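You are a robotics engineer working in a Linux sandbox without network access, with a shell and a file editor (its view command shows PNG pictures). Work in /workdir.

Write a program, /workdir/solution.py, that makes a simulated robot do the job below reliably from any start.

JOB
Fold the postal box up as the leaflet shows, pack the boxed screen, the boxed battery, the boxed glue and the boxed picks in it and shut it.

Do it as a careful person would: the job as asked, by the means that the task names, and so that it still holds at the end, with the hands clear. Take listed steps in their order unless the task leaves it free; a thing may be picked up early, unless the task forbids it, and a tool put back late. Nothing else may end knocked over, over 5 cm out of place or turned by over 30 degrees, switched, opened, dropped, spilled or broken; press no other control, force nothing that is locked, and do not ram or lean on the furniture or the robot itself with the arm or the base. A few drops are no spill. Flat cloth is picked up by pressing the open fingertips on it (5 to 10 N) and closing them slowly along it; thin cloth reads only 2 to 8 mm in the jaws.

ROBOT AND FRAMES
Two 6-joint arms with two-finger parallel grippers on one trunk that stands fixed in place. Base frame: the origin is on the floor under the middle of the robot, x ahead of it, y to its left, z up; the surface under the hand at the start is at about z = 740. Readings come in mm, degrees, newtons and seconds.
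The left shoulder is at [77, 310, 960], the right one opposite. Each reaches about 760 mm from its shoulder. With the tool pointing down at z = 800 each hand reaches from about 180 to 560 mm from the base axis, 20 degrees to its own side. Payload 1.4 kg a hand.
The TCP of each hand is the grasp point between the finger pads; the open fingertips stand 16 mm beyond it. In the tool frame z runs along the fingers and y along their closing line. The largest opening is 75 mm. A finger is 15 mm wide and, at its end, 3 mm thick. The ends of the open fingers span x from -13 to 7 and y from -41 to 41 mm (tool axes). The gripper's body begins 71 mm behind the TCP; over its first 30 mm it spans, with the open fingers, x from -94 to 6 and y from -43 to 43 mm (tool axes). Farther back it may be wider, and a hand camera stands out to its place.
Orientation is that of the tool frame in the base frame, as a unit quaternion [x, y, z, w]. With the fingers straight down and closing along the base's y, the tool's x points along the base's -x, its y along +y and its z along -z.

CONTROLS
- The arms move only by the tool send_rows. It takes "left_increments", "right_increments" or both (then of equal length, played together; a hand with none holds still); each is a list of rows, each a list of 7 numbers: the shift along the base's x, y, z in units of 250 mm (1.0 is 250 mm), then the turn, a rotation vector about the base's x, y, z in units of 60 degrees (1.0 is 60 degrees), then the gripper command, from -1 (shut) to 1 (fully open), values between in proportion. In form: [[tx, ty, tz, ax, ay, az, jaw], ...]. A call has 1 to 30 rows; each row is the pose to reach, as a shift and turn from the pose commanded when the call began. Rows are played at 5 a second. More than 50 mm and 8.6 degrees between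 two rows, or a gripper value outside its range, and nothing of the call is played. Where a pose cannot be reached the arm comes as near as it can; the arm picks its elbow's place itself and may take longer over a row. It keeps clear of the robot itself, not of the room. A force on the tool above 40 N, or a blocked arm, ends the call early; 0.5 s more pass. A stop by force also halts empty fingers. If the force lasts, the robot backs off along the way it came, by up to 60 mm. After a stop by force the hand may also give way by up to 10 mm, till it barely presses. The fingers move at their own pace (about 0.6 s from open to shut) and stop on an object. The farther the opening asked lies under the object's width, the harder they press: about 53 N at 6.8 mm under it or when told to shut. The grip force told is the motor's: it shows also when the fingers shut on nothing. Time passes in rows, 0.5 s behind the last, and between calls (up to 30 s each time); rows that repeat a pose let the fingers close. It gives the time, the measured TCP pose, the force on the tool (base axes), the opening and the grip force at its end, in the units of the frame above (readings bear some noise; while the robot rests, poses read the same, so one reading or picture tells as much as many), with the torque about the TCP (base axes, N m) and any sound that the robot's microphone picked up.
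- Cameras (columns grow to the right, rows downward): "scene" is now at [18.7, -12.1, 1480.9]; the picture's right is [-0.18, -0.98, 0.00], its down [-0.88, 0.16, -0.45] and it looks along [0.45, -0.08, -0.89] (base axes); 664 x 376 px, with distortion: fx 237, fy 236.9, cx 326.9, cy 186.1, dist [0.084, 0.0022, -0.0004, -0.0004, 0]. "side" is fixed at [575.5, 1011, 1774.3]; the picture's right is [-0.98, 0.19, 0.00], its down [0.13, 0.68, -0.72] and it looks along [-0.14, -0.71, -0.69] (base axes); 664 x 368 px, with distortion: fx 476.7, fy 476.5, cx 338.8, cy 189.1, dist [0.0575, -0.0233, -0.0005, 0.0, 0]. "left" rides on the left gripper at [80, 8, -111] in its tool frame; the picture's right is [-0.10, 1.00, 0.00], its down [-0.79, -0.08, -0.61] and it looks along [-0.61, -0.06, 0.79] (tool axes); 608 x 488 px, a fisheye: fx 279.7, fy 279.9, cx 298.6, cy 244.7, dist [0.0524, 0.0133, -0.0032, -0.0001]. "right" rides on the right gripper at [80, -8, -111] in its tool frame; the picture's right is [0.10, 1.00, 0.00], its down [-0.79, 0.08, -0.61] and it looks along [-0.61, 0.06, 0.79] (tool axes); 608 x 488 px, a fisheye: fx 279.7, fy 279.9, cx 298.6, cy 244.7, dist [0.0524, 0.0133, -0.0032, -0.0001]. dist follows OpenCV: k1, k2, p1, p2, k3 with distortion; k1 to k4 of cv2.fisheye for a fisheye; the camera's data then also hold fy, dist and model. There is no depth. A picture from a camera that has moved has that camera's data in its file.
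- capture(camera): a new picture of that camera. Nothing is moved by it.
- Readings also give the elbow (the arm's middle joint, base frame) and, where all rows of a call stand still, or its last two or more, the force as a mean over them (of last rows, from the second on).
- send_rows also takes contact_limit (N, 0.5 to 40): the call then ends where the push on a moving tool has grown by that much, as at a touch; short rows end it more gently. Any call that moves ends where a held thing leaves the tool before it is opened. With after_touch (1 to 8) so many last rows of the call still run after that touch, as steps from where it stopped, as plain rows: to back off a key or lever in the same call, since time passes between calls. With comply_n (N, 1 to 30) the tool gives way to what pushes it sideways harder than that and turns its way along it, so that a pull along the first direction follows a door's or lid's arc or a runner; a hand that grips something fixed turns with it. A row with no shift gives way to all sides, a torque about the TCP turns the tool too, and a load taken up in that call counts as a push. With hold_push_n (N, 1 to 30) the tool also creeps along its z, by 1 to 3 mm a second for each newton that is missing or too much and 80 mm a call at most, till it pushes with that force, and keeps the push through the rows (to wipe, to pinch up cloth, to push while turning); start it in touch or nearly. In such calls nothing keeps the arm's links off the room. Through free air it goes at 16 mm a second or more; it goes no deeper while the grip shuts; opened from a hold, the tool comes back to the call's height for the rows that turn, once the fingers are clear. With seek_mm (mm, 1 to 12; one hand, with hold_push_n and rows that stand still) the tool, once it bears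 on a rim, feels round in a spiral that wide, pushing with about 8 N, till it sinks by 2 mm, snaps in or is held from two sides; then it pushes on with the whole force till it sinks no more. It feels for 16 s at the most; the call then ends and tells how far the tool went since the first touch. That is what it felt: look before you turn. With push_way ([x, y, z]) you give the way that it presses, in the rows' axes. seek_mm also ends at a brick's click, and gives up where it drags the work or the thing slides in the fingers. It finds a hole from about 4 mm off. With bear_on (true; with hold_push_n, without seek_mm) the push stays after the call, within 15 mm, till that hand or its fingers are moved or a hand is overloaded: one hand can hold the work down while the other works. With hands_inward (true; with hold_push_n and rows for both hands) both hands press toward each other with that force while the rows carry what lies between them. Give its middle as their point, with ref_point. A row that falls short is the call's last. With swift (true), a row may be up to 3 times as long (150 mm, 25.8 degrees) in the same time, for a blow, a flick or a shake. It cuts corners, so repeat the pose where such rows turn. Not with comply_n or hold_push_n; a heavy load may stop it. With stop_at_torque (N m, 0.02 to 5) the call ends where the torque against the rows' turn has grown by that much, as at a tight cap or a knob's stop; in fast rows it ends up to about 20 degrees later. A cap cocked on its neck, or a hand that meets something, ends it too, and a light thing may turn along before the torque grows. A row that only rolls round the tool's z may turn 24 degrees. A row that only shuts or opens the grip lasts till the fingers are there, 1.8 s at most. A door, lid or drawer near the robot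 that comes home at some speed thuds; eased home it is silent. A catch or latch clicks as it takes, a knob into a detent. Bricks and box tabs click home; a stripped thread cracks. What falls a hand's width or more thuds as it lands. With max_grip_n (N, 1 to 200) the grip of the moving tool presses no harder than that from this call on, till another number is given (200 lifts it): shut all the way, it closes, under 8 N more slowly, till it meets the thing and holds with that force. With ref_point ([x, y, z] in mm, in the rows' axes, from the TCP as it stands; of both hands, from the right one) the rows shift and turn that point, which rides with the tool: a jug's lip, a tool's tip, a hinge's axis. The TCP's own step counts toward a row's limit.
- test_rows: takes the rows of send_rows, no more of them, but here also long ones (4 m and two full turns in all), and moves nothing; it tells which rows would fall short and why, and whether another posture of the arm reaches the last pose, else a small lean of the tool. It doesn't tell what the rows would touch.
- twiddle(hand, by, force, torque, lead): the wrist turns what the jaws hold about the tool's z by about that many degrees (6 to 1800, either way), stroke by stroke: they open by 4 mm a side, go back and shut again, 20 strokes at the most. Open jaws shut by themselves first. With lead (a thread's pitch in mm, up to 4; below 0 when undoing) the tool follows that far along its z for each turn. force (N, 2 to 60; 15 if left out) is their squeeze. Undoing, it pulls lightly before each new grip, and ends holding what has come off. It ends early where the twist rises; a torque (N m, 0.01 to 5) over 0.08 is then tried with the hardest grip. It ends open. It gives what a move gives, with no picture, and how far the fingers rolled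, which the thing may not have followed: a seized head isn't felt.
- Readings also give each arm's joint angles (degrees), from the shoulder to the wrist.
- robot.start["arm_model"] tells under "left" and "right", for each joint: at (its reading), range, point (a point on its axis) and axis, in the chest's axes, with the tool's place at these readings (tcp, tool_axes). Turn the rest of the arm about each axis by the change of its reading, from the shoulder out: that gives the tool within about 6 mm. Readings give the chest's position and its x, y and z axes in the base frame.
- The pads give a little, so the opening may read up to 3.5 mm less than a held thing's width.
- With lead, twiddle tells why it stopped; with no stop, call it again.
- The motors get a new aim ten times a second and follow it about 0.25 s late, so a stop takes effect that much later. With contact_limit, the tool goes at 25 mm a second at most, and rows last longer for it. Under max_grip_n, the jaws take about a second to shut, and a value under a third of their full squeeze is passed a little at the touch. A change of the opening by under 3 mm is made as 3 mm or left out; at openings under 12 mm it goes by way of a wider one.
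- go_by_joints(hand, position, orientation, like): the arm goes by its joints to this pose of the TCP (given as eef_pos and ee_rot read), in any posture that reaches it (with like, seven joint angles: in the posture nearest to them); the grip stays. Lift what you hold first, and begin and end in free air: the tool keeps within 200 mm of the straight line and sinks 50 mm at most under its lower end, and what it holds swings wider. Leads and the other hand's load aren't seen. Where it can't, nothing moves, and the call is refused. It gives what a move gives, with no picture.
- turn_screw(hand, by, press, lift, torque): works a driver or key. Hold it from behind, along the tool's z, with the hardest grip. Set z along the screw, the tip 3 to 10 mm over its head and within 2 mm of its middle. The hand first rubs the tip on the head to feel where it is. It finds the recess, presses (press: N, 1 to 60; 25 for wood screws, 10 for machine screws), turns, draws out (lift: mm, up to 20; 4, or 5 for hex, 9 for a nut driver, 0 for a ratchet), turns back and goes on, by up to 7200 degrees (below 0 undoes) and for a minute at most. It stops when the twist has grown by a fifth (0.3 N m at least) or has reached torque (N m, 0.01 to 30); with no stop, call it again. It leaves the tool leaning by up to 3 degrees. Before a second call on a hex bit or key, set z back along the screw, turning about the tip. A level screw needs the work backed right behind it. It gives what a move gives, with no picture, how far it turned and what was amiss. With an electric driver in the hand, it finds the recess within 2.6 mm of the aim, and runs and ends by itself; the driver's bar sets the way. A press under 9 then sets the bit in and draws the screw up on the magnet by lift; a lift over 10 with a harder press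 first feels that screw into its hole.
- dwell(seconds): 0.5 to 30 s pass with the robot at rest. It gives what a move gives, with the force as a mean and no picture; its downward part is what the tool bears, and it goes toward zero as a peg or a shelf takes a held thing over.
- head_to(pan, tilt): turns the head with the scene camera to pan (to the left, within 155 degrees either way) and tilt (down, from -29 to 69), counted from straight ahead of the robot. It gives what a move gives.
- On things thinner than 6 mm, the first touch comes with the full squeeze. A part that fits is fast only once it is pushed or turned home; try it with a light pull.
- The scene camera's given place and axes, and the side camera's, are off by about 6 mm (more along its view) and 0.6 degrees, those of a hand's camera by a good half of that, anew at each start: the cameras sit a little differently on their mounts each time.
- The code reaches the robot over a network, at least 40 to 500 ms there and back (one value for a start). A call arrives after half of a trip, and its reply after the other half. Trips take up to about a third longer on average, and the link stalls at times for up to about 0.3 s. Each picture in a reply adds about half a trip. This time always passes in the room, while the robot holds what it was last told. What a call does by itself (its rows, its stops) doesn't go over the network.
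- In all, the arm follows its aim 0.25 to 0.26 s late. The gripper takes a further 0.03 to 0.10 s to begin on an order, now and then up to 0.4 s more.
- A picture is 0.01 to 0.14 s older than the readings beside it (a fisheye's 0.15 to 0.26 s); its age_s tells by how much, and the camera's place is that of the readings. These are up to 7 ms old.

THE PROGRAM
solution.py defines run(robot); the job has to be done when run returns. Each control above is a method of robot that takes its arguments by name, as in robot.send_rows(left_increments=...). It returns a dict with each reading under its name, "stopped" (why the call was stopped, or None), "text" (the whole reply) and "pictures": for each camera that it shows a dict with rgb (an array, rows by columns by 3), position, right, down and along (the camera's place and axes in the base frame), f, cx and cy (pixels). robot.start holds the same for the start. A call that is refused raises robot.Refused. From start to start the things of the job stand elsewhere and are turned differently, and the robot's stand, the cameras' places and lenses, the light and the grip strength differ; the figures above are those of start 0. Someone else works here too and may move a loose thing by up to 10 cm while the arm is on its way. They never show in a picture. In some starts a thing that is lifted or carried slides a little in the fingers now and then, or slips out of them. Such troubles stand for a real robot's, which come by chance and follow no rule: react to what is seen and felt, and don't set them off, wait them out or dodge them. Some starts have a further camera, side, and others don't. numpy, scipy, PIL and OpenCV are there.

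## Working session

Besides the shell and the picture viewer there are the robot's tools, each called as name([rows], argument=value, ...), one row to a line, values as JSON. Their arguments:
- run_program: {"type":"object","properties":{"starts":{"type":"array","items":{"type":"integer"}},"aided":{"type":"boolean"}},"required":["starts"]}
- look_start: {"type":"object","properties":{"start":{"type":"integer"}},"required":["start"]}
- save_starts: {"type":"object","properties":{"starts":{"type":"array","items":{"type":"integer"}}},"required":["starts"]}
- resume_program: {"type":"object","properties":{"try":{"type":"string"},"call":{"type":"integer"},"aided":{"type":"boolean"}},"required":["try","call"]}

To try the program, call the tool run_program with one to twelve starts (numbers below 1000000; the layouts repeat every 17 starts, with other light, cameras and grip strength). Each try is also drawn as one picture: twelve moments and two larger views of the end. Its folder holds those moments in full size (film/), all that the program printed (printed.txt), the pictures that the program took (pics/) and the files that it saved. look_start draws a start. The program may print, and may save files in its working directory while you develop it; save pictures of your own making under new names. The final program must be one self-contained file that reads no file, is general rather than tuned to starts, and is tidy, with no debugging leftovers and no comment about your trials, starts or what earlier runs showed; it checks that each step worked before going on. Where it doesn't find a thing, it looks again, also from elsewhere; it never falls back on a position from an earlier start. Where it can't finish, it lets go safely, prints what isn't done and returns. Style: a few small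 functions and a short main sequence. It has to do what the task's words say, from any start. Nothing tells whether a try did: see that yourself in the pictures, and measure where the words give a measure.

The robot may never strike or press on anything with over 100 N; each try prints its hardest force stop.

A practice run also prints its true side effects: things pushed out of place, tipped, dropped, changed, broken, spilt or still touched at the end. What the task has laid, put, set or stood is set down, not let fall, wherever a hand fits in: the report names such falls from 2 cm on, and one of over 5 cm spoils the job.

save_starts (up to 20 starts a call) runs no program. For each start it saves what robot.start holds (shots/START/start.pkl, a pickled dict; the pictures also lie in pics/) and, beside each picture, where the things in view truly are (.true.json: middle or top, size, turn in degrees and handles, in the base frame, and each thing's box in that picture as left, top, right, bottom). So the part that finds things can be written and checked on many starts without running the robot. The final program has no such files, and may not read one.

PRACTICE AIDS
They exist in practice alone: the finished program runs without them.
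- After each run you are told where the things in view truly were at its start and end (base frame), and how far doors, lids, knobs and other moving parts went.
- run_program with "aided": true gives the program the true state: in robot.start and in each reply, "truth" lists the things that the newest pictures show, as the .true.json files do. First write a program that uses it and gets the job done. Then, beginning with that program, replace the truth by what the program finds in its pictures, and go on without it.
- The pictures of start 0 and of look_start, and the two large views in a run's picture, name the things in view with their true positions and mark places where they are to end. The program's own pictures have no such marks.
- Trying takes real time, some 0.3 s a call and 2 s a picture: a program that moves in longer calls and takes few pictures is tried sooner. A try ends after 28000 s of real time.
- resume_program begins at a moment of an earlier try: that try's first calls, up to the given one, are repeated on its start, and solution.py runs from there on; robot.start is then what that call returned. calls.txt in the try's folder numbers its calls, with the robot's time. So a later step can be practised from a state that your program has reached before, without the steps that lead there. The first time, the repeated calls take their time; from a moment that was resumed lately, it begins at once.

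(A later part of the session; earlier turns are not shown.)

```bash
cd /workdir/dev && cat p_job.py
```

```text
# ---------------------------------------------------------------- working on the box

Step = collections.namedtuple('Step', 'p R opening force at', defaults=(0.0, None, None))
SIDES = {'far ': 1, 'near ': -1}


def low_corner(R):
    """From the middle of the fingertips to their lowest corner."""
    return R[:, 0] * np.interp(R[2, 0], (-0.1, 0.1), (6, -5))


def way_at(slope):
    """The way along a panel that has risen from the lid's flat place by an angle."""
    return vec(0, cos(slope), sin(slope))


def astride(upper, lower, on_upper=(0, 0), on_lower=(0, 0), u=-20):
    """A step with the two fingertips at given v and z, and with the forces that they press with."""
    upper, lower, on_upper, on_lower = vec(u, *upper), vec(u, *lower), vec(0, *on_upper), vec(0, *on_lower)
    span, share = upper - lower, (np.linalg.norm(on_upper) + 0.01) / (np.linalg.norm([on_upper, on_lower], axis=1).sum() + 0.02)
    R = tool(0, angle(span[2], abs(span[1])), 90 * np.sign(span[1]))
    return Step(lower + span / 2, R, np.linalg.norm(span), on_upper + on_lower, lower + share * span)


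def at_rear(lean, press=0.0, push=0.0, off=0.0):
    """A step with one fingertip pressing on the lid and the other pushing on the back wall."""
    lower = vec(84 + off, 35)
    return astride(lower + 75 * vec(-cos(lean), sin(lean)), lower, (0, -press), (-push, 0))


class Job:
    """The two arms at the box: one works on the side of its front wall, the other on the side of its lid."""

    def __init__(self, rig, spot):
        self.rig, self.box = rig, Box(spot)
        self.front, self.back = rig.arms[::self.box.side]
        self.front.end, self.back.end = -1, 1

    def way(self, arm, steps):
        """Steps in the box's frame as poses to ask for, with the give under each step's force made up for."""
        way = []
        for s in steps:
            p, R = self.box.pose(s.p, s.R)
            if s.force is not None:
                p, R = arm.pressing(p, R, self.box.axes @ s.force, None if s.at is None else self.box.at(s.at))
            way.append((p, R, s.opening))
        return way

    def go(self, arm, *steps, **options):
        self.rig.follow({arm: self.way(arm, steps)}, **options)

    def together(self, *pairs, **options):
        """Both hands through pairs of steps, the front hand's first."""
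        self.rig.follow({arm: self.way(arm, steps) for arm, steps in zip((self.front, self.back), zip(*pairs))}, **options)

    def tip(self, arm):
        return self.box.local(arm.pose[0])

    def travel(self, arm, to, height=110, **options):
        self.rig.travel(arm, self.way(arm, [to])[0], height, **options)

    @property
    def headroom(self):
        return max(110, self.box.on('flap', (0, 324, 0))[2] + 30)

    def clear(self, arm):
        height = self.headroom if arm is self.back else 110
        self.travel(arm, Step(vec(0, 280 * arm.end, max(height, 150)), tool(0, 10)), height, exact=False)
        self.rig.anchor(arm)

    def hold(self, arm, u, v, force=25, z=CARD, lean=35):
        """Press the box onto the table, leaning away from the other hand."""
        p, R = vec(u, v, z), tool(0, lean, -90 * arm.end)
        self.travel(arm, Step(p + 20 * Z, R))
        self.go(arm, Step(p, R), Step(p, R, 0, force * (0.2 * Y * (z > CARD) - Z)), step=8, rest=1)
        arm.held = Step(p, R)

    def release(self, arm):
        self.go(arm, arm.held, arm.held._replace(p=arm.held.p + 20 * Z), step=8)
        self.clear(arm)

    def look(self, arm, v=None, across=False, **ranges):
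        """Find the box anew from above, and the angles of the named creases within their ranges."""
        v = 60 * arm.end if v is None else v
        where = (vec(0, v - 20 * arm.end, 175), tool(-90 * arm.end)) if across else (vec(10, v, 175), tool(0))
        self.travel(arm, Step(*where), exact=False, rest=2)
        self.see(arm, **ranges)

    def see(self, arm, **ranges):
        view, box = self.rig.look(arm), self.box
        box = register(view, box)[0]
        for name, (low, high) in ranges.items():
            box.angles[name] = measure(view, box, name, low, high)[0]
        loose = [name for name in PANELS if box.angles[name] or name in ranges]
        box, share = register(view, box, loose, (5, 3, 3))
        self.box = self.box.changed((box.origin - self.box.origin) * [1, 1, 0], Z * (box.turn - self.box.turn), box.angles)
        report(self, view, box, share)
        return view

    def pinch_up(self, arm, pivot, out, reach, R, rolls):
        """Raise a flat panel: one finger stands at pivot, the other grips the panel's edge, and the hand rolls."""
        def step(roll, span, opening, force=None):
            T = rot(np.cross(out, Z) * roll)
            return Step(pivot + T @ (out * span / 2 - low_corner(R)), T @ R, opening, force, pivot + out * span * 0.35 * (roll < 0))

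        span, flat = reach + 5, -3
        landed = step(flat, span, span)
        self.travel(arm, landed._replace(p=landed.p + 35 * Z))
        for roll, grip in rolls:
            self.go(arm, landed, step(flat, span, span, -22 * Z), step=8)
            note(self, arm, f'landed')
            self.go(arm, step(flat, span, 0, -22 * Z), rest=5, max_grip_n=grip)
            note(self, arm, f'closed')
            width = arm.width
            pivot = pivot + out * ((self.tip(arm) - step(flat, width, 0).p) @ out)
            self.go(arm, *[step(a, width, width - 8, -24 * Z) for a in (0, roll / 2, roll)], step=8)
            note(self, arm, f'roll {roll} w {width:.1f}')
            span, flat = width + 6, -1
            self.go(arm, *[step(a, span, span, -12 * Z) for a in (roll, roll, roll / 2, 0)], step=8)
            landed = step(flat, span, span)
        self.go(arm, landed, landed._replace(p=landed.p + 35 * Z), step=8)

    def push_over(self, arm, name, at, length, R, last):
        """Fold a panel past upright with the inner face of one open finger; at is a point of its crease."""
        out = PANELS[name][1]
        R = rot(np.cross(out, Z) * -8) @ R

        def step(a, pushing=True, off=0):
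            along, up = out * cos(a) + Z * sin(a), Z * cos(a) - out * sin(a)
            p = at + (Z - up) * CARD / 2 + out * off + (along * (length - 11) if a > 90 else along * length - Z * 11)
            p[2] = max(p[2], 1.5)
            force = up * np.interp(a, (60, 100), (4.2, 5.3)) - along * np.interp(a, (45, 70), (5, 0))
            force = force - Z * np.interp(a, (135, 144, 160) if 'side' in name else (165, 172, 185), (0, 8, 18))
            middle = p - low_corner(R) - R[:, 1] * np.sign(R[:, 1] @ out) * 37.5
            return Step(middle, R, 75, force if pushing else None, p)

        first = self.box.angles[name]
        self.travel(arm, step(first, False, 8), 70)
        self.go(arm, step(first, False), *map(step, np.r_[np.arange(first, last, 4), last]), step=8, rest=2)
        note(self, arm, 'pushed')
        back = [step(a, False) for a in np.linspace(last, last / 2 - 10, 6)]
        self.go(arm, *back, back[-1]._replace(p=back[-1].p + 50 * Z), step=12)

    def raise_side(self, which):
        arm, name, out = self.front, which + 'side', SIDES[which] * X
        R, last = tool(90, 19 + 9 * out[0], 90), 153
        self.pinch_up(arm, out * 89.3 + vec(0, -45, CARD), out, 60.7, R, ((19, 14), (33, 10)))
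        self.look(arm, across=True, **{name: (0, 40)})
        for _ in range(3):
            self.clear(arm)
            self.hold(self.back, -15 - 25 * out[0], 55)
            self.push_over(arm, name, out * 101.3 - 35 * Y, 48.7, R, last)
            self.release(self.back)
            self.box.angles.update({name: 86, which + 'front ear': -22, which + 'back ear': -22})
            self.look(arm, across=True, **{name: (60, 104), which + 'front ear': (-50, 5), which + 'back ear': (-50, 5)})
            if self.box.angles[name] > 83:
                break
            last += min(88 - self.box.angles[name], 8)

    def fold_tuck(self, name, at, R, last):
        """Fold a wing or the flap of the lid, which lies on the table."""
        arm, out = self.back, PANELS[name][1]
        self.pinch_up(arm, at - 13 * out + CARD * Z, out, 54, R, ((19, 14), (33, 10)))
        self.look(arm, 240, 'wing' in name, **{name: (0, 40)})
        self.clear(arm)
        self.hold(self.front, -30, 155)
        self.push_over(arm, name, at, 41, R, last)
        self.clear(arm)
        self.release(self.front)
        self.box.angles[name] = 0.55 * last
        self.look(arm, 240, 'wing' in name, **{name: (0.55 * last - 26, 0.55 * last + 26)})

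    def turn_ear(self, arm, side, ear):
        """Take an ear by its faces from above and turn it inward, well past its place."""
        name, wall, s = side + ear, side + 'side', SIDES[side]

        def step(a, opening, turned=None, upright=89):
            p = self.box.changed(angles={name: a, wall: upright}).on(name, (s * 125, arm.end * (PANELS[name][2] + 46), 1.5))
            return Step(p, tool(arm.end * s * ((a if turned is None else turned) - 90)), opening)

        first = self.box.angles[name]
        start = next(a for a in np.arange(max(first, -15), 120) if arm.margin(*self.box.pose(*step(a, 0)[:2])) > 3)
        turned = next(a for a in np.arange(start, 120) if arm.margin(*self.box.pose(*step(first, 0, a)[:2])) > 3)
        self.travel(arm, step(first, 60, turned, self.box.angles[wall]), 80)
        self.go(arm, step(start - 5, 14, start), step=6)
        self.go(arm, step(start - 5, 0, start), rest=2, max_grip_n=15)
        note(self, arm, 'gripped')
        for part in ((start, 90), (90, 160)):
            self.go(arm, *[step(a, 0) for a in np.linspace(*part, 8)], step=10, rest=2)
            note(self, arm, f'turned {part[1]}')
        back = step(88, 24)
        self.go(arm, *[step(a, 0) for a in np.linspace(160, 95, 6)], back, back, back._replace(p=back.p + 50 * Z))

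    def fold_ears(self, arm, other, which):
        self.clear(arm)
        self.hold(other, -15, 60 * other.end)
        for side in SIDES:
            self.turn_ear(arm, side, which)
            self.box.angles[side + which] = 85
        self.clear(arm)
        self.release(other)
        self.look(arm, **{side + which: (0, 120) for side in SIDES})

    def roll_front(self, u=-15):
        """Raise the front wall and fold its top and the inner wall over with one finger while the other backs it."""
        arm = self.front

        def step(front, over, under, force, squeeze=0):
            top = np.interp(over, (15, 60, 100, 130), (5, 35, 68, 84))
            reach = np.interp(over, (130, 150), (15, 24))
            p = self.box.changed(angles=dict(front=front, top=top, inner=over - top)).on('inner', (u, -136 - reach, -under))
            lean = np.interp(over, (100, 130, 165), (45, 30, 0))
            R, opening = tool(0, lean, 90), 45 if over < 70 else (p[1] + 82.8) / cos(lean) + np.interp(over, (70, 130, 150), (14, 3, 0))
            return Step(p - R[:, 1] * opening / 2, R, opening - squeeze, force)

        first = self.box.angles['front']
        start = step(first, 5, 14, None)
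        self.travel(arm, start._replace(p=start.p - 40 * Y), 70)
        raising = [step(a, 16, np.interp(a, (45, 70), (6, 2)), 4 * vec(0, sin(a + 16), cos(a + 16))) for a in np.linspace(first, 90, 8)]
        self.go(arm, start, *raising, step=10, rest=2)
        note(self, arm, 'raised')
        for total in ((25, 35, 45, 55, 60, 70, 80), (90, 100, 110, 120), (125, 130, 135, 140, 150)):
            down = [step(90, a, np.interp(a, (40, 90), (2, 0)),
                         vec(0, np.interp(a, (25, 50, 80, 130, 150), (7, 5, 1, 2, 3)), -np.interp(a, (25, 60, 100, 130, 150), (5, 10, 14, 12, 5)))) for a in total]
            self.go(arm, *down, step=6, rest=2, max_grip_n=20)
            note(self, arm, f'down {total[-1]}')
        self.go(arm, Step(vec(u, -68.5, 10), tool(0), 29, vec(0, 3, -4)), step=4)
        clicks = self.rig.clicks
        for grip, push in ((30, 14), (42, 20), (50, 26)):
            self.go(arm, Step(vec(u, -76, 12), tool(0), 0, vec(0, 3, 3)), step=3, rest=6, max_grip_n=grip)
            note(self, arm, f'squeezed {grip}')
            self.go(arm, *[Step(vec(u, -77, 10), tool(0), 0, vec(0, pull, -push)) for pull in (3, -6, 10, 0)], step=4, max_grip_n=push)
            note(self, arm, 'pushed')
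            if self.rig.clicks >= clicks + 2:
                break
        free = Step(vec(u, -77, 12), tool(0), 30)
        self.go(arm, free._replace(opening=0), free, free, free._replace(p=vec(u, -77, 70)), step=10)
        note(self, arm, 'opened')
        ridge = Step(vec(u, -75.5, 51), tool(0))
        self.go(arm, ridge._replace(p=ridge.p + 15 * Z), rest=4, max_grip_n=40)
        self.go(arm, ridge, ridge._replace(force=-25 * Z), step=5, rest=2)
        note(self, arm, 'ridge')
        self.go(arm, ridge, ridge._replace(p=ridge.p + 15 * Z), step=5)
        note(self, arm, 'off')

    def scoop(self, arm, panel, edge, crease, bends, last, u=-20):
        """Slide one open finger under a raised edge and lift it until the wall at the floor stands at an angle."""
        R, inward = tool(0, 50, -90 * arm.end), -arm.end * Y
        up, opening = R[:, 1] * np.sign(R[2, 1]), 75 if panel == 'lid' else 60

        def step(a, gap=0.0, bends=bends):
            bent = self.box.changed(angles={crease: a, **bends})
            slope = a + sum(bends.values())
            p = bent.on(panel, (u, edge - 12 * arm.end, -np.interp(slope, (10, 40), (6, 0)) - gap))
            arc = unit(p - vec(u, 81.3 * arm.end, 0))
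            force = np.cross(arc, X) * arm.end * -0.27 / np.linalg.norm(p[1:] - [81.3 * arm.end, 0]) * 1000
            force = force - arc * np.interp(slope, (30, 60), (1.5, 0))
            return Step(vec(p[0], p[1], max(p[2], 1.2)) + up * opening / 2, R, opening, None if gap else force)

        first = self.box.angles[crease]
        under = step(first, 14, {name: self.box.angles[name] for name in bends})
        start = under._replace(p=under.p - 26 * inward)
        self.travel(arm, start._replace(p=start.p + 15 * Z), 130)
        self.go(arm, start, under._replace(force=1.5 * inward - Z), step=5, rest=1)
        note(self, arm, 'under')
        for part in ((first - 5, 25), (25, 50), (50, last)):
            self.go(arm, *map(step, np.linspace(*part, 8)), step=10, rest=2)
            note(self, arm, f'lifted {part[1]}')
        back = [step(a, 3) for a in np.linspace(last, 35, 6)]
        self.go(arm, *back, back[-1]._replace(p=back[-1].p - 50 * inward), step=15)

    def lay_back(self):
        """Press the raised lid back onto the table."""
        def step(a, gap=0.0, force=None):
            p = self.box.changed(angles=dict(back=a, lid=0)).on('lid', (-20, 180, CARD + gap))
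            return Step(p, tool(0, 10), 0, force)

        first = self.box.angles['back']
        self.travel(self.back, step(first, 25), 210)
        down = [step(a, 0, 2.5 * vec(0, sin(a), -cos(a))) for a in np.linspace(first, 0, 8)]
        self.go(self.back, *down, step(0, 0, -12 * Z), step=10, rest=3)
        note(self, self.back, 'flat')
        self.go(self.back, step(0), step(10), step(20, 20), step=10)
        note(self, self.back, 'let go')

    def lift_front(self):
        arm = self.front
        self.pinch_up(arm, vec(0, -121, CARD), -Y, 61.5, tool(0, 20, 0), ((30, 14), (36, 10)))
        self.look(arm, top=(0, 40))

    def lid_step(self, slope, finger, gap=0.0, u=-20):
        """The lower (1) or upper (-1) open finger behind the lid at a slope. Past upright it slides toward the crease."""
        back = min(max(slope - 17, slope / 2), 90)
        R, reach = tool(0, np.interp(slope, (110, 140), (50, 32)), -90), np.interp(slope, (112, 138), (140, 65))
        p = self.box.changed(angles=dict(back=back, lid=slope - back)).on('lid', (u, 130 + reach, -np.interp(slope, (10, 40), (6, 0)) - gap))
        drag = np.interp(slope, (30, 60, 90, 115), (1, 0, 0, 0.8))
        force = (way_at(slope + 90) - drag * way_at(slope)) * 260 / (reach + np.interp(slope, (95, 110), (49, 0)))
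        return Step(vec(p[0], p[1], max(p[2], 1.2)) + R[:, 1] * np.sign(R[2, 1]) * finger * 37.5, R, 75, None if gap else force, p)

    def fold_front(self):
        self.lift_front()
        self.clear(self.front)
        self.hold(self.back, -25, 15)
        self.scoop(self.front, 'inner', -182.5, 'front', dict(top=14, inner=6), 88)
        self.box.angles['front'] = 49
        self.roll_front()
        self.clear(self.front)
        self.release(self.back)
        self.box.angles.update({'front': 90, 'top': 94, 'inner': 85})
        self.box.angles.update({side + part: 90 for side in SIDES for part in ('side', 'front ear')})
        self.look(self.front)
        self.clear(self.front)

    def raise_back(self):
        arm = self.back
        self.pinch_up(arm, vec(0, 274, CARD), Y, 50, tool(0, 20, 0), ((19, 14), (33, 10)))
        self.look(arm, 240, flap=(0, 40))
        self.clear(arm)
        self.hold(self.front, -25, 10, 15, lean=30)
        self.scoop(arm, 'flap', 324, 'back', dict(lid=14, flap=self.box.angles['flap']), 91)
        note(self, arm, 'up')
        self.box.angles['back'] = 47
        self.lay_back()
        self.box.angles['back'] = 4
        self.clear(arm)
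        self.release(self.front)
        self.look(arm, 200, back=(0, 30), flap=(0, 40))

    def lift_lid(self):
        arm = self.back
        self.clear(arm)
        self.hold(self.front, -25, 10, 15, lean=30)
        under = self.lid_step(7, 1, 12)
        start = under._replace(p=under.p + 36 * Y)
        self.travel(arm, start._replace(p=start.p + 15 * Z), 130)
        self.go(arm, start, under, step=5, rest=1)
        self.go(arm, *[self.lid_step(s, 1) for s in np.linspace(5, 110, 15)], step=10, rest=2)
        note(self, arm, 'lid up')
        back = [self.lid_step(s, 1, 3) for s in np.linspace(110, 42, 8)]
        self.go(arm, *back, back[-1]._replace(p=back[-1].p + vec(0, 50, 20)), step=15)
        self.box.angles.update(back=41, lid=7)
        self.clear(arm)
        self.release(self.front)
        self.look(self.front, 0, back=(30, 60), lid=(-4, 16))
        self.clear(self.front)

    def lower_lid(self):
        """Push the lid over till it is a third open, and stay on it with the other finger behind the back wall."""
        self.hold(self.front, -15, -66, 15, 48, 50)
        first = self.box.angles['back'] + self.box.angles['lid']
        start = self.lid_step(first, -1, 25)
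        self.travel(self.back, start._replace(p=start.p + 30 * Y), 200)
        self.go(self.back, start, *[self.lid_step(s, -1) for s in np.linspace(first, 140, 24)], step=10, rest=2)
        self.go(self.back, at_rear(45, 4.5, 2), at_rear(45, 4.5), step=5, rest=2)
        held, away = self.front.held, vec(-20, -135, 80)
        self.go(self.front, held, held._replace(p=held.p + vec(0, -15, 12)), held._replace(p=away), Step(away + 70 * Z, held.R, 50), step=12, rest=2)
        self.box.angles.update(back=90, lid=55)
        self.see(self.front, lid=(40, 70))

    def tuck_flap(self):
        """One finger bends the flap in and draws it down behind the inner wall; the other keeps it at its distance."""
        v, z = self.box.on('flap', (0, 307, 0))[1:]
        self.go(self.front, *[astride((v + dv, z + dz), (v + dv - 22, z + dz - 60)) for dv, dz in ((-45, 25), (0, 15), (0, 0))], step=10, rest=2)
        self.together((astride((-69, 110), (-91, 50), (1.5, -1.5)), at_rear(44, 1.5, 1.5)),
                      (astride((-65, 100), (-88, 40), (2.5, -1)), at_rear(42, 1.5, 2.5)),
                      (astride((-59.5, 95), (-82.8, 37), (3.5, -1), (3, 0)), at_rear(38, 1.5, 6)),
                      (astride((-60.5, 84), (-82.8, 34), (3.5, -1), (3, -1)), at_rear(33, 1.5, 6)),
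                      (astride((-62.5, 70), (-82.8, 31), (3.5, -1), (3, -1)), at_rear(28, 2, 6)),
                      (astride((-65.5, 54), (-82.8, 28), (3.5, -2), (3, -1)), at_rear(22, 3, 6)), step=7, rest=2)
        note(self, self.front, 'tucked')
        free = astride((-85, 58), (-100, 32))
        self.together((free, at_rear(16, 6)), step=4, rest=2)
        top = at_rear(12, off=5)
        self.go(self.back, at_rear(10, 12, off=5), step=4, rest=4)
        self.together((free._replace(p=free.p - 20 * Y), top), (free._replace(p=free.p + vec(0, -50, 70)), top._replace(p=top.p + 70 * Z)), step=10)

    def shut(self):
        self.lower_lid()
        self.tuck_flap()
        self.box.angles.update(back=88, lid=94, flap=85)
        self.clear(self.back)
        self.look(self.front, -40, lid=(70, 98))
        self.clear(self.front)
```

```bash
cd /workdir/dev && cat p_item.py p_pack.py full.py build.py
```

```text
# ---------------------------------------------------------------- seeing the four small boxes

# length, width and height; colour against the card's; place in the postal box as u, v and turn
Item = collections.namedtuple('Item', 'name hand size tint place')
ITEMS = (Item('screen', 'left', (132, 59, 18), (0.5, -0.38), (22, 38, 0)),
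         Item('battery', 'left', (82, 52, 18), (-0.17, -0.04), (48, -27, 0)),
         Item('glue', 'right', (100, 24, 20), (0.17, -1.0), (-68, 5, 90)),
         Item('picks', 'right', (62, 45, 17), (-0.33, 0.4), (-24.5, -30, 90)))
OTHER_TINTS = ((0, 0.03), (0.11, -0.22), (0.2, -0.42))


def radius(item):
    return np.hypot(*item.size[:2]) / 2


def corners(item, spot):
    """An item's corners when it lies at spot, which holds its foot's x, y and z and its turn."""
    signs = np.array([(a, b, c) for c in (0, 1) for a in (-0.5, 0.5) for b in (-0.5, 0.5)])
    return signs * item.size @ rot(Z * spot[3]).T + spot[:3]


def tints(view):
    logs = np.log(cv2.GaussianBlur(view.rgb.astype(np.float32), (0, 0), 1.0) + 1)
    return logs[..., ::2] - logs[..., 1:2]


def card_tint(views, spot):
    """The colour in which one camera shows the flat blank."""
    grid = placed(np.stack(np.broadcast_arrays(np.arange(-80, 80, 8.)[:, None], np.arange(-60, 260, 8.), CARD), -1), spot)
    seen = [v.sample(tints(v), grid)[(v.sample(v.blue, grid) > 60) & (v.sample(v.rgb, grid).max(2) < 245)] for v in views]
    return np.median(np.concatenate(seen), 0)


def item_mask(view, item):
    tint = tints(view) - view.arm.white
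    known = np.array([item.tint, *OTHER_TINTS, *(other.tint for other in ITEMS if other is not item)], np.float32)
    mask = np.linalg.norm(tint[:, :, None] - known, axis=3).argmin(2) == 0
    green = view.rgb[..., 1]
    mask &= (green > 12) & (green < np.percentile(green, 85) * (0.55 if item.name == 'battery' else 9))
    mask = cv2.morphologyEx(mask.astype(np.float32), cv2.MORPH_OPEN, np.ones((2, 2)))
    return cv2.morphologyEx(mask, cv2.MORPH_CLOSE, np.ones((5, 5)))


def find_item(view, item, near, half=130, res=0.7):
    """The best match for an item that rests at near's height: how many mm its outline is off, and its spot."""
    x, y = (c + np.arange(-half, half, res) for c in near[:2])
    top, eye = near[2] + item.size[2], view.place
    mask = view.sample(item_mask(view, item), np.stack(np.broadcast_arrays(x[:, None], y, top), -1)) > 0.5
    ways = np.stack([cos(np.arange(0, 360, 10)), sin(np.arange(0, 360, 10))])
    best = (np.inf, None)
    for contour in cv2.findContours(mask.astype(np.uint8), cv2.RETR_EXTERNAL, cv2.CHAIN_APPROX_SIMPLE)[0]:
        hull = (cv2.convexHull(contour)[:, 0, ::-1] * res + [x[0], y[0]]).astype(np.float32)
        if not 0.5 < cv2.contourArea(hull) / item.size[0] / item.size[1] < 2.5:
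            continue

        def misses(s):
            c = corners(item, vec(s[0], s[1], near[2], s[2])) - eye
            c[:4, 2] += s[4]
            outline = (eye + c * (top - eye[2]) / c[:, 2:])[:, :2]
            return np.r_[(outline @ ways).max(0) + s[3] - (hull @ ways).max(0), s[3], s[4] / 15]

        middle, sides, turn = cv2.minAreaRect(hull)
        first = [*middle, turn + 90 * (sides[0] < sides[1]), 0, 5]
        fit = least_squares(misses, first, loss='soft_l1', bounds=([-np.inf] * 4 + [0], [np.inf] * 4 + [item.size[2]]))
        miss = np.sqrt(np.mean(fit.fun ** 2))
        if miss < best[0]:
            best = miss, vec(*fit.x[:2], near[2], fit.x[2])
    return best


# ---------------------------------------------------------------- moving things

WORK = vec(388, 0)


def slide(rig, paths, press):
    """Draw something flat over the table under the shut fingertips; paths holds each arm's points and its turn."""
    poses = {arm: [(p - low_corner(Q), Q) for p in points for Q in [arm.eased(p, R)]] for arm, (points, R) in paths.items()}
    pull = {arm: 0.3 * press * np.tanh((points[-1] - points[0]) / 20) for arm, (points, _) in paths.items()}
    for arm, ((p, R), *_) in poses.items():
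        rig.travel(arm, (p + 15 * Z, R, 0), 70, max_grip_n=40, rest=2)
    rig.follow({arm: [way[0], arm.pressing(*way[0], -press * Z)] for arm, way in poses.items()}, step=8)
    n = len(next(iter(poses.values())))
    for k in [*range(1, n), *[n - 1] * 4]:
        rig.follow({arm: [arm.pressing(*way[k], pull[arm] - press * Z)] for arm, way in poses.items()}, step=6, rest=1)
        lag = {arm: (way[k][0] - arm.pose[0]) * [1, 1, 0] for arm, way in poses.items()}
        log(f'[{rig.robot.n}] slide', *[f'{arm.hand} lag {way[k][0] - arm.pose[0]} pull {pull[arm][:2]} F {arm.force}' for arm, way in poses.items()])
        if k == n - 1 and np.abs(list(lag.values())).max() < 2:
            break
        for arm in poses:
            pull[arm] = pull[arm] + 0.18 * lag[arm]
            pull[arm] /= max(1, np.linalg.norm(pull[arm]) / (0.8 * press))
    ends = {arm: (way[-1][0] - lag[arm], way[-1][1]) for arm, way in poses.items()}
    rig.follow({arm: [arm.pressing(p, R, -press * Z), (p, R), (p + 20 * Z, R)] for arm, (p, R) in ends.items()}, step=8)


def between(first, last, n):
    """Spots on the way from one to another; their last number is a turn."""
    last = np.r_[last[:-1], first[-1] + wrap(last[-1] - first[-1])]
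    return np.linspace(first, last, n)


def patch(item, spot, room=True):
    """The rectangle that an item takes up, with or without room for the fingers."""
    return tuple(spot[:2]), (item.size[0] + 12 * room, item.size[1] + 28 * room), spot[3]


def swept(blanks):
    """The rectangles that the blank passes over on its way through spots, and that the hands need at the last."""
    sizes = [(305, 515)] * (len(blanks) - 2) + [(350, 550), (150, 710)]
    return [(tuple(placed(70 * Y, b)[:2]), size, b[2]) for b, size in zip([*blanks[1:], blanks[-1]], sizes)]


def overlaps(rectangle, others):
    return any(cv2.rotatedRectangleIntersection(rectangle, other)[0] for other in others)


def peer(rig, arm, p, distance, height):
    """Bring a hand's camera to look at a point."""
    heading = arm.bearing(p)
    poses = [(p - R @ vec(30, 0, distance), R) for R in (tool(heading, lean, heading) for lean in range(0, 61, 4))]
    rig.travel(arm, (*max(poses, key=lambda pose: min(arm.margin(*pose), 12)), 75), height, rest=3)


def grips(arm, item, spots):
    """Hand poses that hold an item the same way at each of its spots, or None."""
    for lean in (0, 6, 12, 18, 24, -6, -12, -18):
        poses = []
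        for s in spots:
            turns = [tool(h, lean, h) for h in (s[3], s[3] + 180)]
            options = [(s[:3] + (item.size[2] - 11) * Z - low_corner(R) * Z, R) for R in turns]
            poses.append(max(options, key=lambda o: min(arm.margin(*o), arm.margin(o[0] + 55 * Z, o[1]))))
        if all(arm.margin(p + z * Z, R) > 6 for p, R in poses for z in (0, 55)):
            return poses


class Packer:
    """Finds the items, keeps them out of the way and puts them into the box."""

    def __init__(self, job):
        self.job, self.rig, self.spots = job, job.rig, {}

    def arm_for(self, item):
        return self.rig.left if self.spots[item][1] > 0 else self.rig.right

    def others(self, item):
        return [patch(other, spot) for other, spot in self.spots.items() if other is not item]

    def away(self, arm):
        self.rig.travel(arm, parked(arm), self.job.headroom)
        self.rig.anchor(arm)

    def scan(self, wanted):
        """Look over the table from above till the wanted items are found."""
        wanted = list(wanted)
        for arm in self.rig.arms:
            for x, y in ((380, 380), (620, 380), (450, 560), (300, 500), (560, 220), (340, 150)):
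                if not any(item.hand == arm.hand for item in wanted):
                    break
                near = vec(x, y * arm.side, TABLE)
                peer(self.rig, arm, near, 250, self.job.headroom)
                view = self.rig.look(arm)
                for item in list(wanted):
                    miss, spot = find_item(view, item, near, 300, 1.5)
                    report_item(self, 'scan', item, miss, spot)
                    if miss < 3:
                        self.spots[item] = spot
                        wanted.remove(item)
        if wanted:
            raise Halt(f'the boxed {wanted[0].name} is not to be found')

    def sight(self, arm, item):
        """Look for an item from where the hand is, else from farther off; return how far it is from where it was."""
        near = self.spots[item]
        miss, spot = find_item(self.rig.look(arm), item, near, 190)
        report_item(self, 'close', item, miss, spot)
        if miss < 2.5:
            self.spots[item] = spot
            return np.linalg.norm((spot - near)[:2]) + abs(wrap(2 * (spot[3] - near[3]))) / 2
        self.scan([item])
        return np.inf

    def draw_near(self, arm, item):
        """Slide an item that lies too far off toward the arm, past the others."""
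        peer(self.rig, arm, self.spots[item][:3], 130, 70)
        if self.sight(arm, item) > 40:
            return
        spot, base = self.spots[item], arm.chain.points[0] * [1, 1, 0] + TABLE * Z
        taken = self.others(item) + [(tuple(self.job.box.at(70 * Y)[:2]), (260, 540), self.job.box.turn)]

        def cost(goal):
            path = np.linspace(spot, np.r_[goal, spot[3]], 12)
            return np.linalg.norm(goal - spot[:3]) + 100 * sum(overlaps(patch(item, s), taken) for s in path)

        goal = min((base + r * vec(cos(a), arm.side * sin(a), 0) for a in range(-6, 36, 3) for r in (450, 470, 490)), key=cost)
        ahead = 14 * unit(goal - spot[:3]) + item.size[2] * Z
        slide(self.rig, {arm: (np.linspace(spot[:3], goal, 6) + ahead, tool(arm.bearing(goal) + 80 * arm.side))}, 6)
        self.spots[item] = np.r_[goal, spot[3]]

    def pick(self, arm, item, goal):
        """Grip an item so that it can be set down at goal; return the hand's pose there."""
        opening = min(item.size[1] + 24, 75)
        for _ in range(8):
            poses = grips(arm, item, [self.spots[item], goal])
            if not poses:
                self.draw_near(arm, item)
                continue
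            self.rig.travel(arm, (poses[0][0] + 45 * Z, poses[0][1], opening), 60, rest=2)
            poses = self.sight(arm, item) < 25 and grips(arm, item, [self.spots[item], goal])
            if not poses:
                continue
            p, R = poses[0]
            self.rig.travel(arm, (p + 22 * Z, R), 0)
            self.rig.follow({arm: [(p, R)]}, step=8, rest=1)
            self.rig.follow({arm: [(p, R, 0)]}, rest=6, max_grip_n=14)
            log(f'[{self.rig.robot.n}] grip {item.name} w {arm.width} err', arm.pose[0] - p, 'lean', angle(np.hypot(*R[:2, 2]), -R[2, 2]).round())
            if -5 < arm.width - item.size[1] < 2.5:
                return poses[1]
            self.let_go(arm, opening)
        raise Halt(f'the boxed {item.name} cannot be gripped')

    def let_go(self, arm, opening):
        p, R = arm.pose
        self.rig.follow({arm: [(p, R, opening)] * 4 + [(p + 25 * Z, R), (p + 55 * Z, R)]}, step=10)

    def put(self, arm, item, p, R):
        self.rig.follow({arm: [(p + 25 * Z, R)]}, step=15, carrying=True)
        self.rig.follow({arm: [(p, R), arm.pressing(p, R, -2 * Z)]}, step=6, rest=1, carrying=True)
        log(f'[{self.rig.robot.n}] put {item.name} w {arm.width} err', arm.pose[0] - p, arm.force)
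        self.let_go(arm, item.size[1] + 6)

    def free_spot(self, arm, item, taken):
        """A place out of the way, and as near the robot as may be, so that it leaves room for the next item."""
        for turn, x, y in itertools.product((0, 90), range(300, 600, 15), range(300, 525, 15)):
            spot = vec(x + item.size[turn // 90] / 2, y * arm.side, TABLE, turn)
            if not overlaps(patch(item, spot), taken + self.others(item)) and grips(arm, item, [spot]):
                return spot
        raise Halt(f'there is no room for the boxed {item.name}')

    def make_room(self, taken):
        """Set aside the items that lie within the rectangles taken."""
        self.scan(ITEMS)
        for item in sorted(ITEMS, key=lambda item: self.spots[item][0]):
            arm = self.arm_for(item)
            for _ in range(4):
                if not overlaps(patch(item, self.spots[item], False), taken):
                    break
                goal = self.free_spot(arm, item, taken)
                try:
                    p, R = self.pick(arm, item, goal)
                    self.rig.travel(arm, (p + 28 * Z, R), 38, carrying=True)
                    self.spots[item] = goal
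                    self.put(arm, item, p, R)
                except Slipped as trouble:
                    log('slipped', trouble)
                self.sight(arm, item)
        for arm in self.rig.arms:
            self.away(arm)

    def place_for(self, item):
        u, v, turn = item.place
        return np.r_[self.job.box.at((u, v, CARD)), self.job.box.turn + turn]

    def pack(self, item):
        arm = self.arm_for(item)
        height = self.job.headroom if arm is self.job.back else 75
        for _ in range(4):
            goal = self.place_for(item)
            try:
                p, R = self.pick(arm, item, goal)
                self.rig.travel(arm, (p + 75 * Z, arm.eased(p + 75 * Z, R)), height, rest=2, carrying=True)
                view = self.job.see(arm)
                held = arm.pose[0] - (item.size[2] - 11) * Z
                miss, spot = find_item(view, item, held)
                report_item(self, f'held at {held}', item, miss, spot)
                self.spots[item] = self.place_for(item)
                p = p + (self.spots[item] - goal)[:3]
                R = rot(Z * (self.spots[item] - goal)[3]) @ R
                self.rig.follow({arm: [(p + 60 * Z, R)]}, step=15, carrying=True)
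                self.put(arm, item, p, R)
            except Slipped as trouble:
                log('slipped', trouble)
            if self.sight(arm, item) < 12 and np.linalg.norm((self.spots[item] - self.place_for(item))[:2]) < 12:
                break
        self.away(arm)


def centre_blank(job, goal):
    """Slide the blank with both hands to where they reach all of it."""
    rig = job.rig
    for _ in range(3):
        job.look(job.front)
        job.clear(job.front)
        spot = vec(*job.box.origin[:2], job.box.turn + 90 * (1 + job.box.side))
        if np.linalg.norm(spot[:2] - WORK) < 7 and abs(job.box.turn) < 2:
            return
        paths = {}
        for arm, v in ((job.front, -70), (job.back, 170)):
            u = np.clip(345 - job.box.at(v * Y)[0], -65, 65)
            points = [placed(vec(-u * job.box.side, v, CARD), s) for s in between(spot, goal, 5)]
            paths[arm] = np.array(points), tool(0, 22, -90 * arm.side)
        slide(rig, paths, 12)
        job.box = Box(goal)
        job.clear(job.back)
NOTES = False
def main(robot, state):
    if state:
        first, job, packer = state; rig = job.rig; rig.robot = robot
    else:
        rig = Rig(robot); first = 0
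        job = Job(rig, find_blank(rig)); packer = Packer(job)
    spot = vec(*job.box.origin[:2], job.box.turn + 90 * (1 + job.box.side))
    blanks = between(spot, vec(*WORK, 90 * (1 + job.box.side)), 5)
    F, B = job.front, job.back
    stages = [('room', lambda: packer.make_room(swept(blanks))),
              ('centre', lambda: centre_blank(job, blanks[-1])),
              ('far', lambda: job.raise_side('far ')),
              ('near', lambda: job.raise_side('near ')),
              ('fears', lambda: job.fold_ears(F, B, 'front ear')),
              ('bears', lambda: (job.fold_ears(B, F, 'back ear'), job.clear(B))),
              ('front', job.fold_front),
              ('back', job.raise_back),
              ('fwing', lambda: job.fold_tuck('far wing', vec(97, 225, 0), tool(-90, 15, -90), 160)),
              ('nwing', lambda: job.fold_tuck('near wing', vec(-97, 225, 0), tool(-90, 15, -90), 160)),
              ('flap', lambda: job.fold_tuck('flap', vec(0, 283, 0), tool(0, 15, 0), 98)),
              ('lift', job.lift_lid),
              *[(item.name, functools.partial(packer.pack, item)) for item in ITEMS],
              ('shut', job.shut)]
    for k, (name, stage) in list(enumerate(stages))[first:]:
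        mark(rig, name, (k, job, packer))
        if name == globals().get('UNTIL'): return
        stage()
    print('DONE', robot.last['t'])
#!/usr/bin/env python3
"""build.py exp.py [run_dir checkpoint_name] -> ../solution.py"""
import sys, base64, pickle, os
os.chdir('/workdir/dev')
parts = [p for p in open('PARTS').read().split()]
src = ''.join(open(p).read() for p in parts) + open('d_dev.py').read() + '\n' + open(sys.argv[1]).read()
ck = ''
if len(sys.argv) > 2:
    raw = open(f'/workdir/runs/{sys.argv[2]}/ck_{sys.argv[3]}.pkl', 'rb').read()
    ck = base64.b64encode(raw).decode(); print('resume try', sys.argv[2], 'call', pickle.loads(raw)[0])
src += f'\nCHECKPOINT = {ck!r}\n'
compile(src, 'solution.py', 'exec')
open('/workdir/solution.py', 'w').write(src)
open('/workdir/dev/lib.py', 'w').write(''.join(open(p).read() for p in parts) + open('d_dev.py').read())
```

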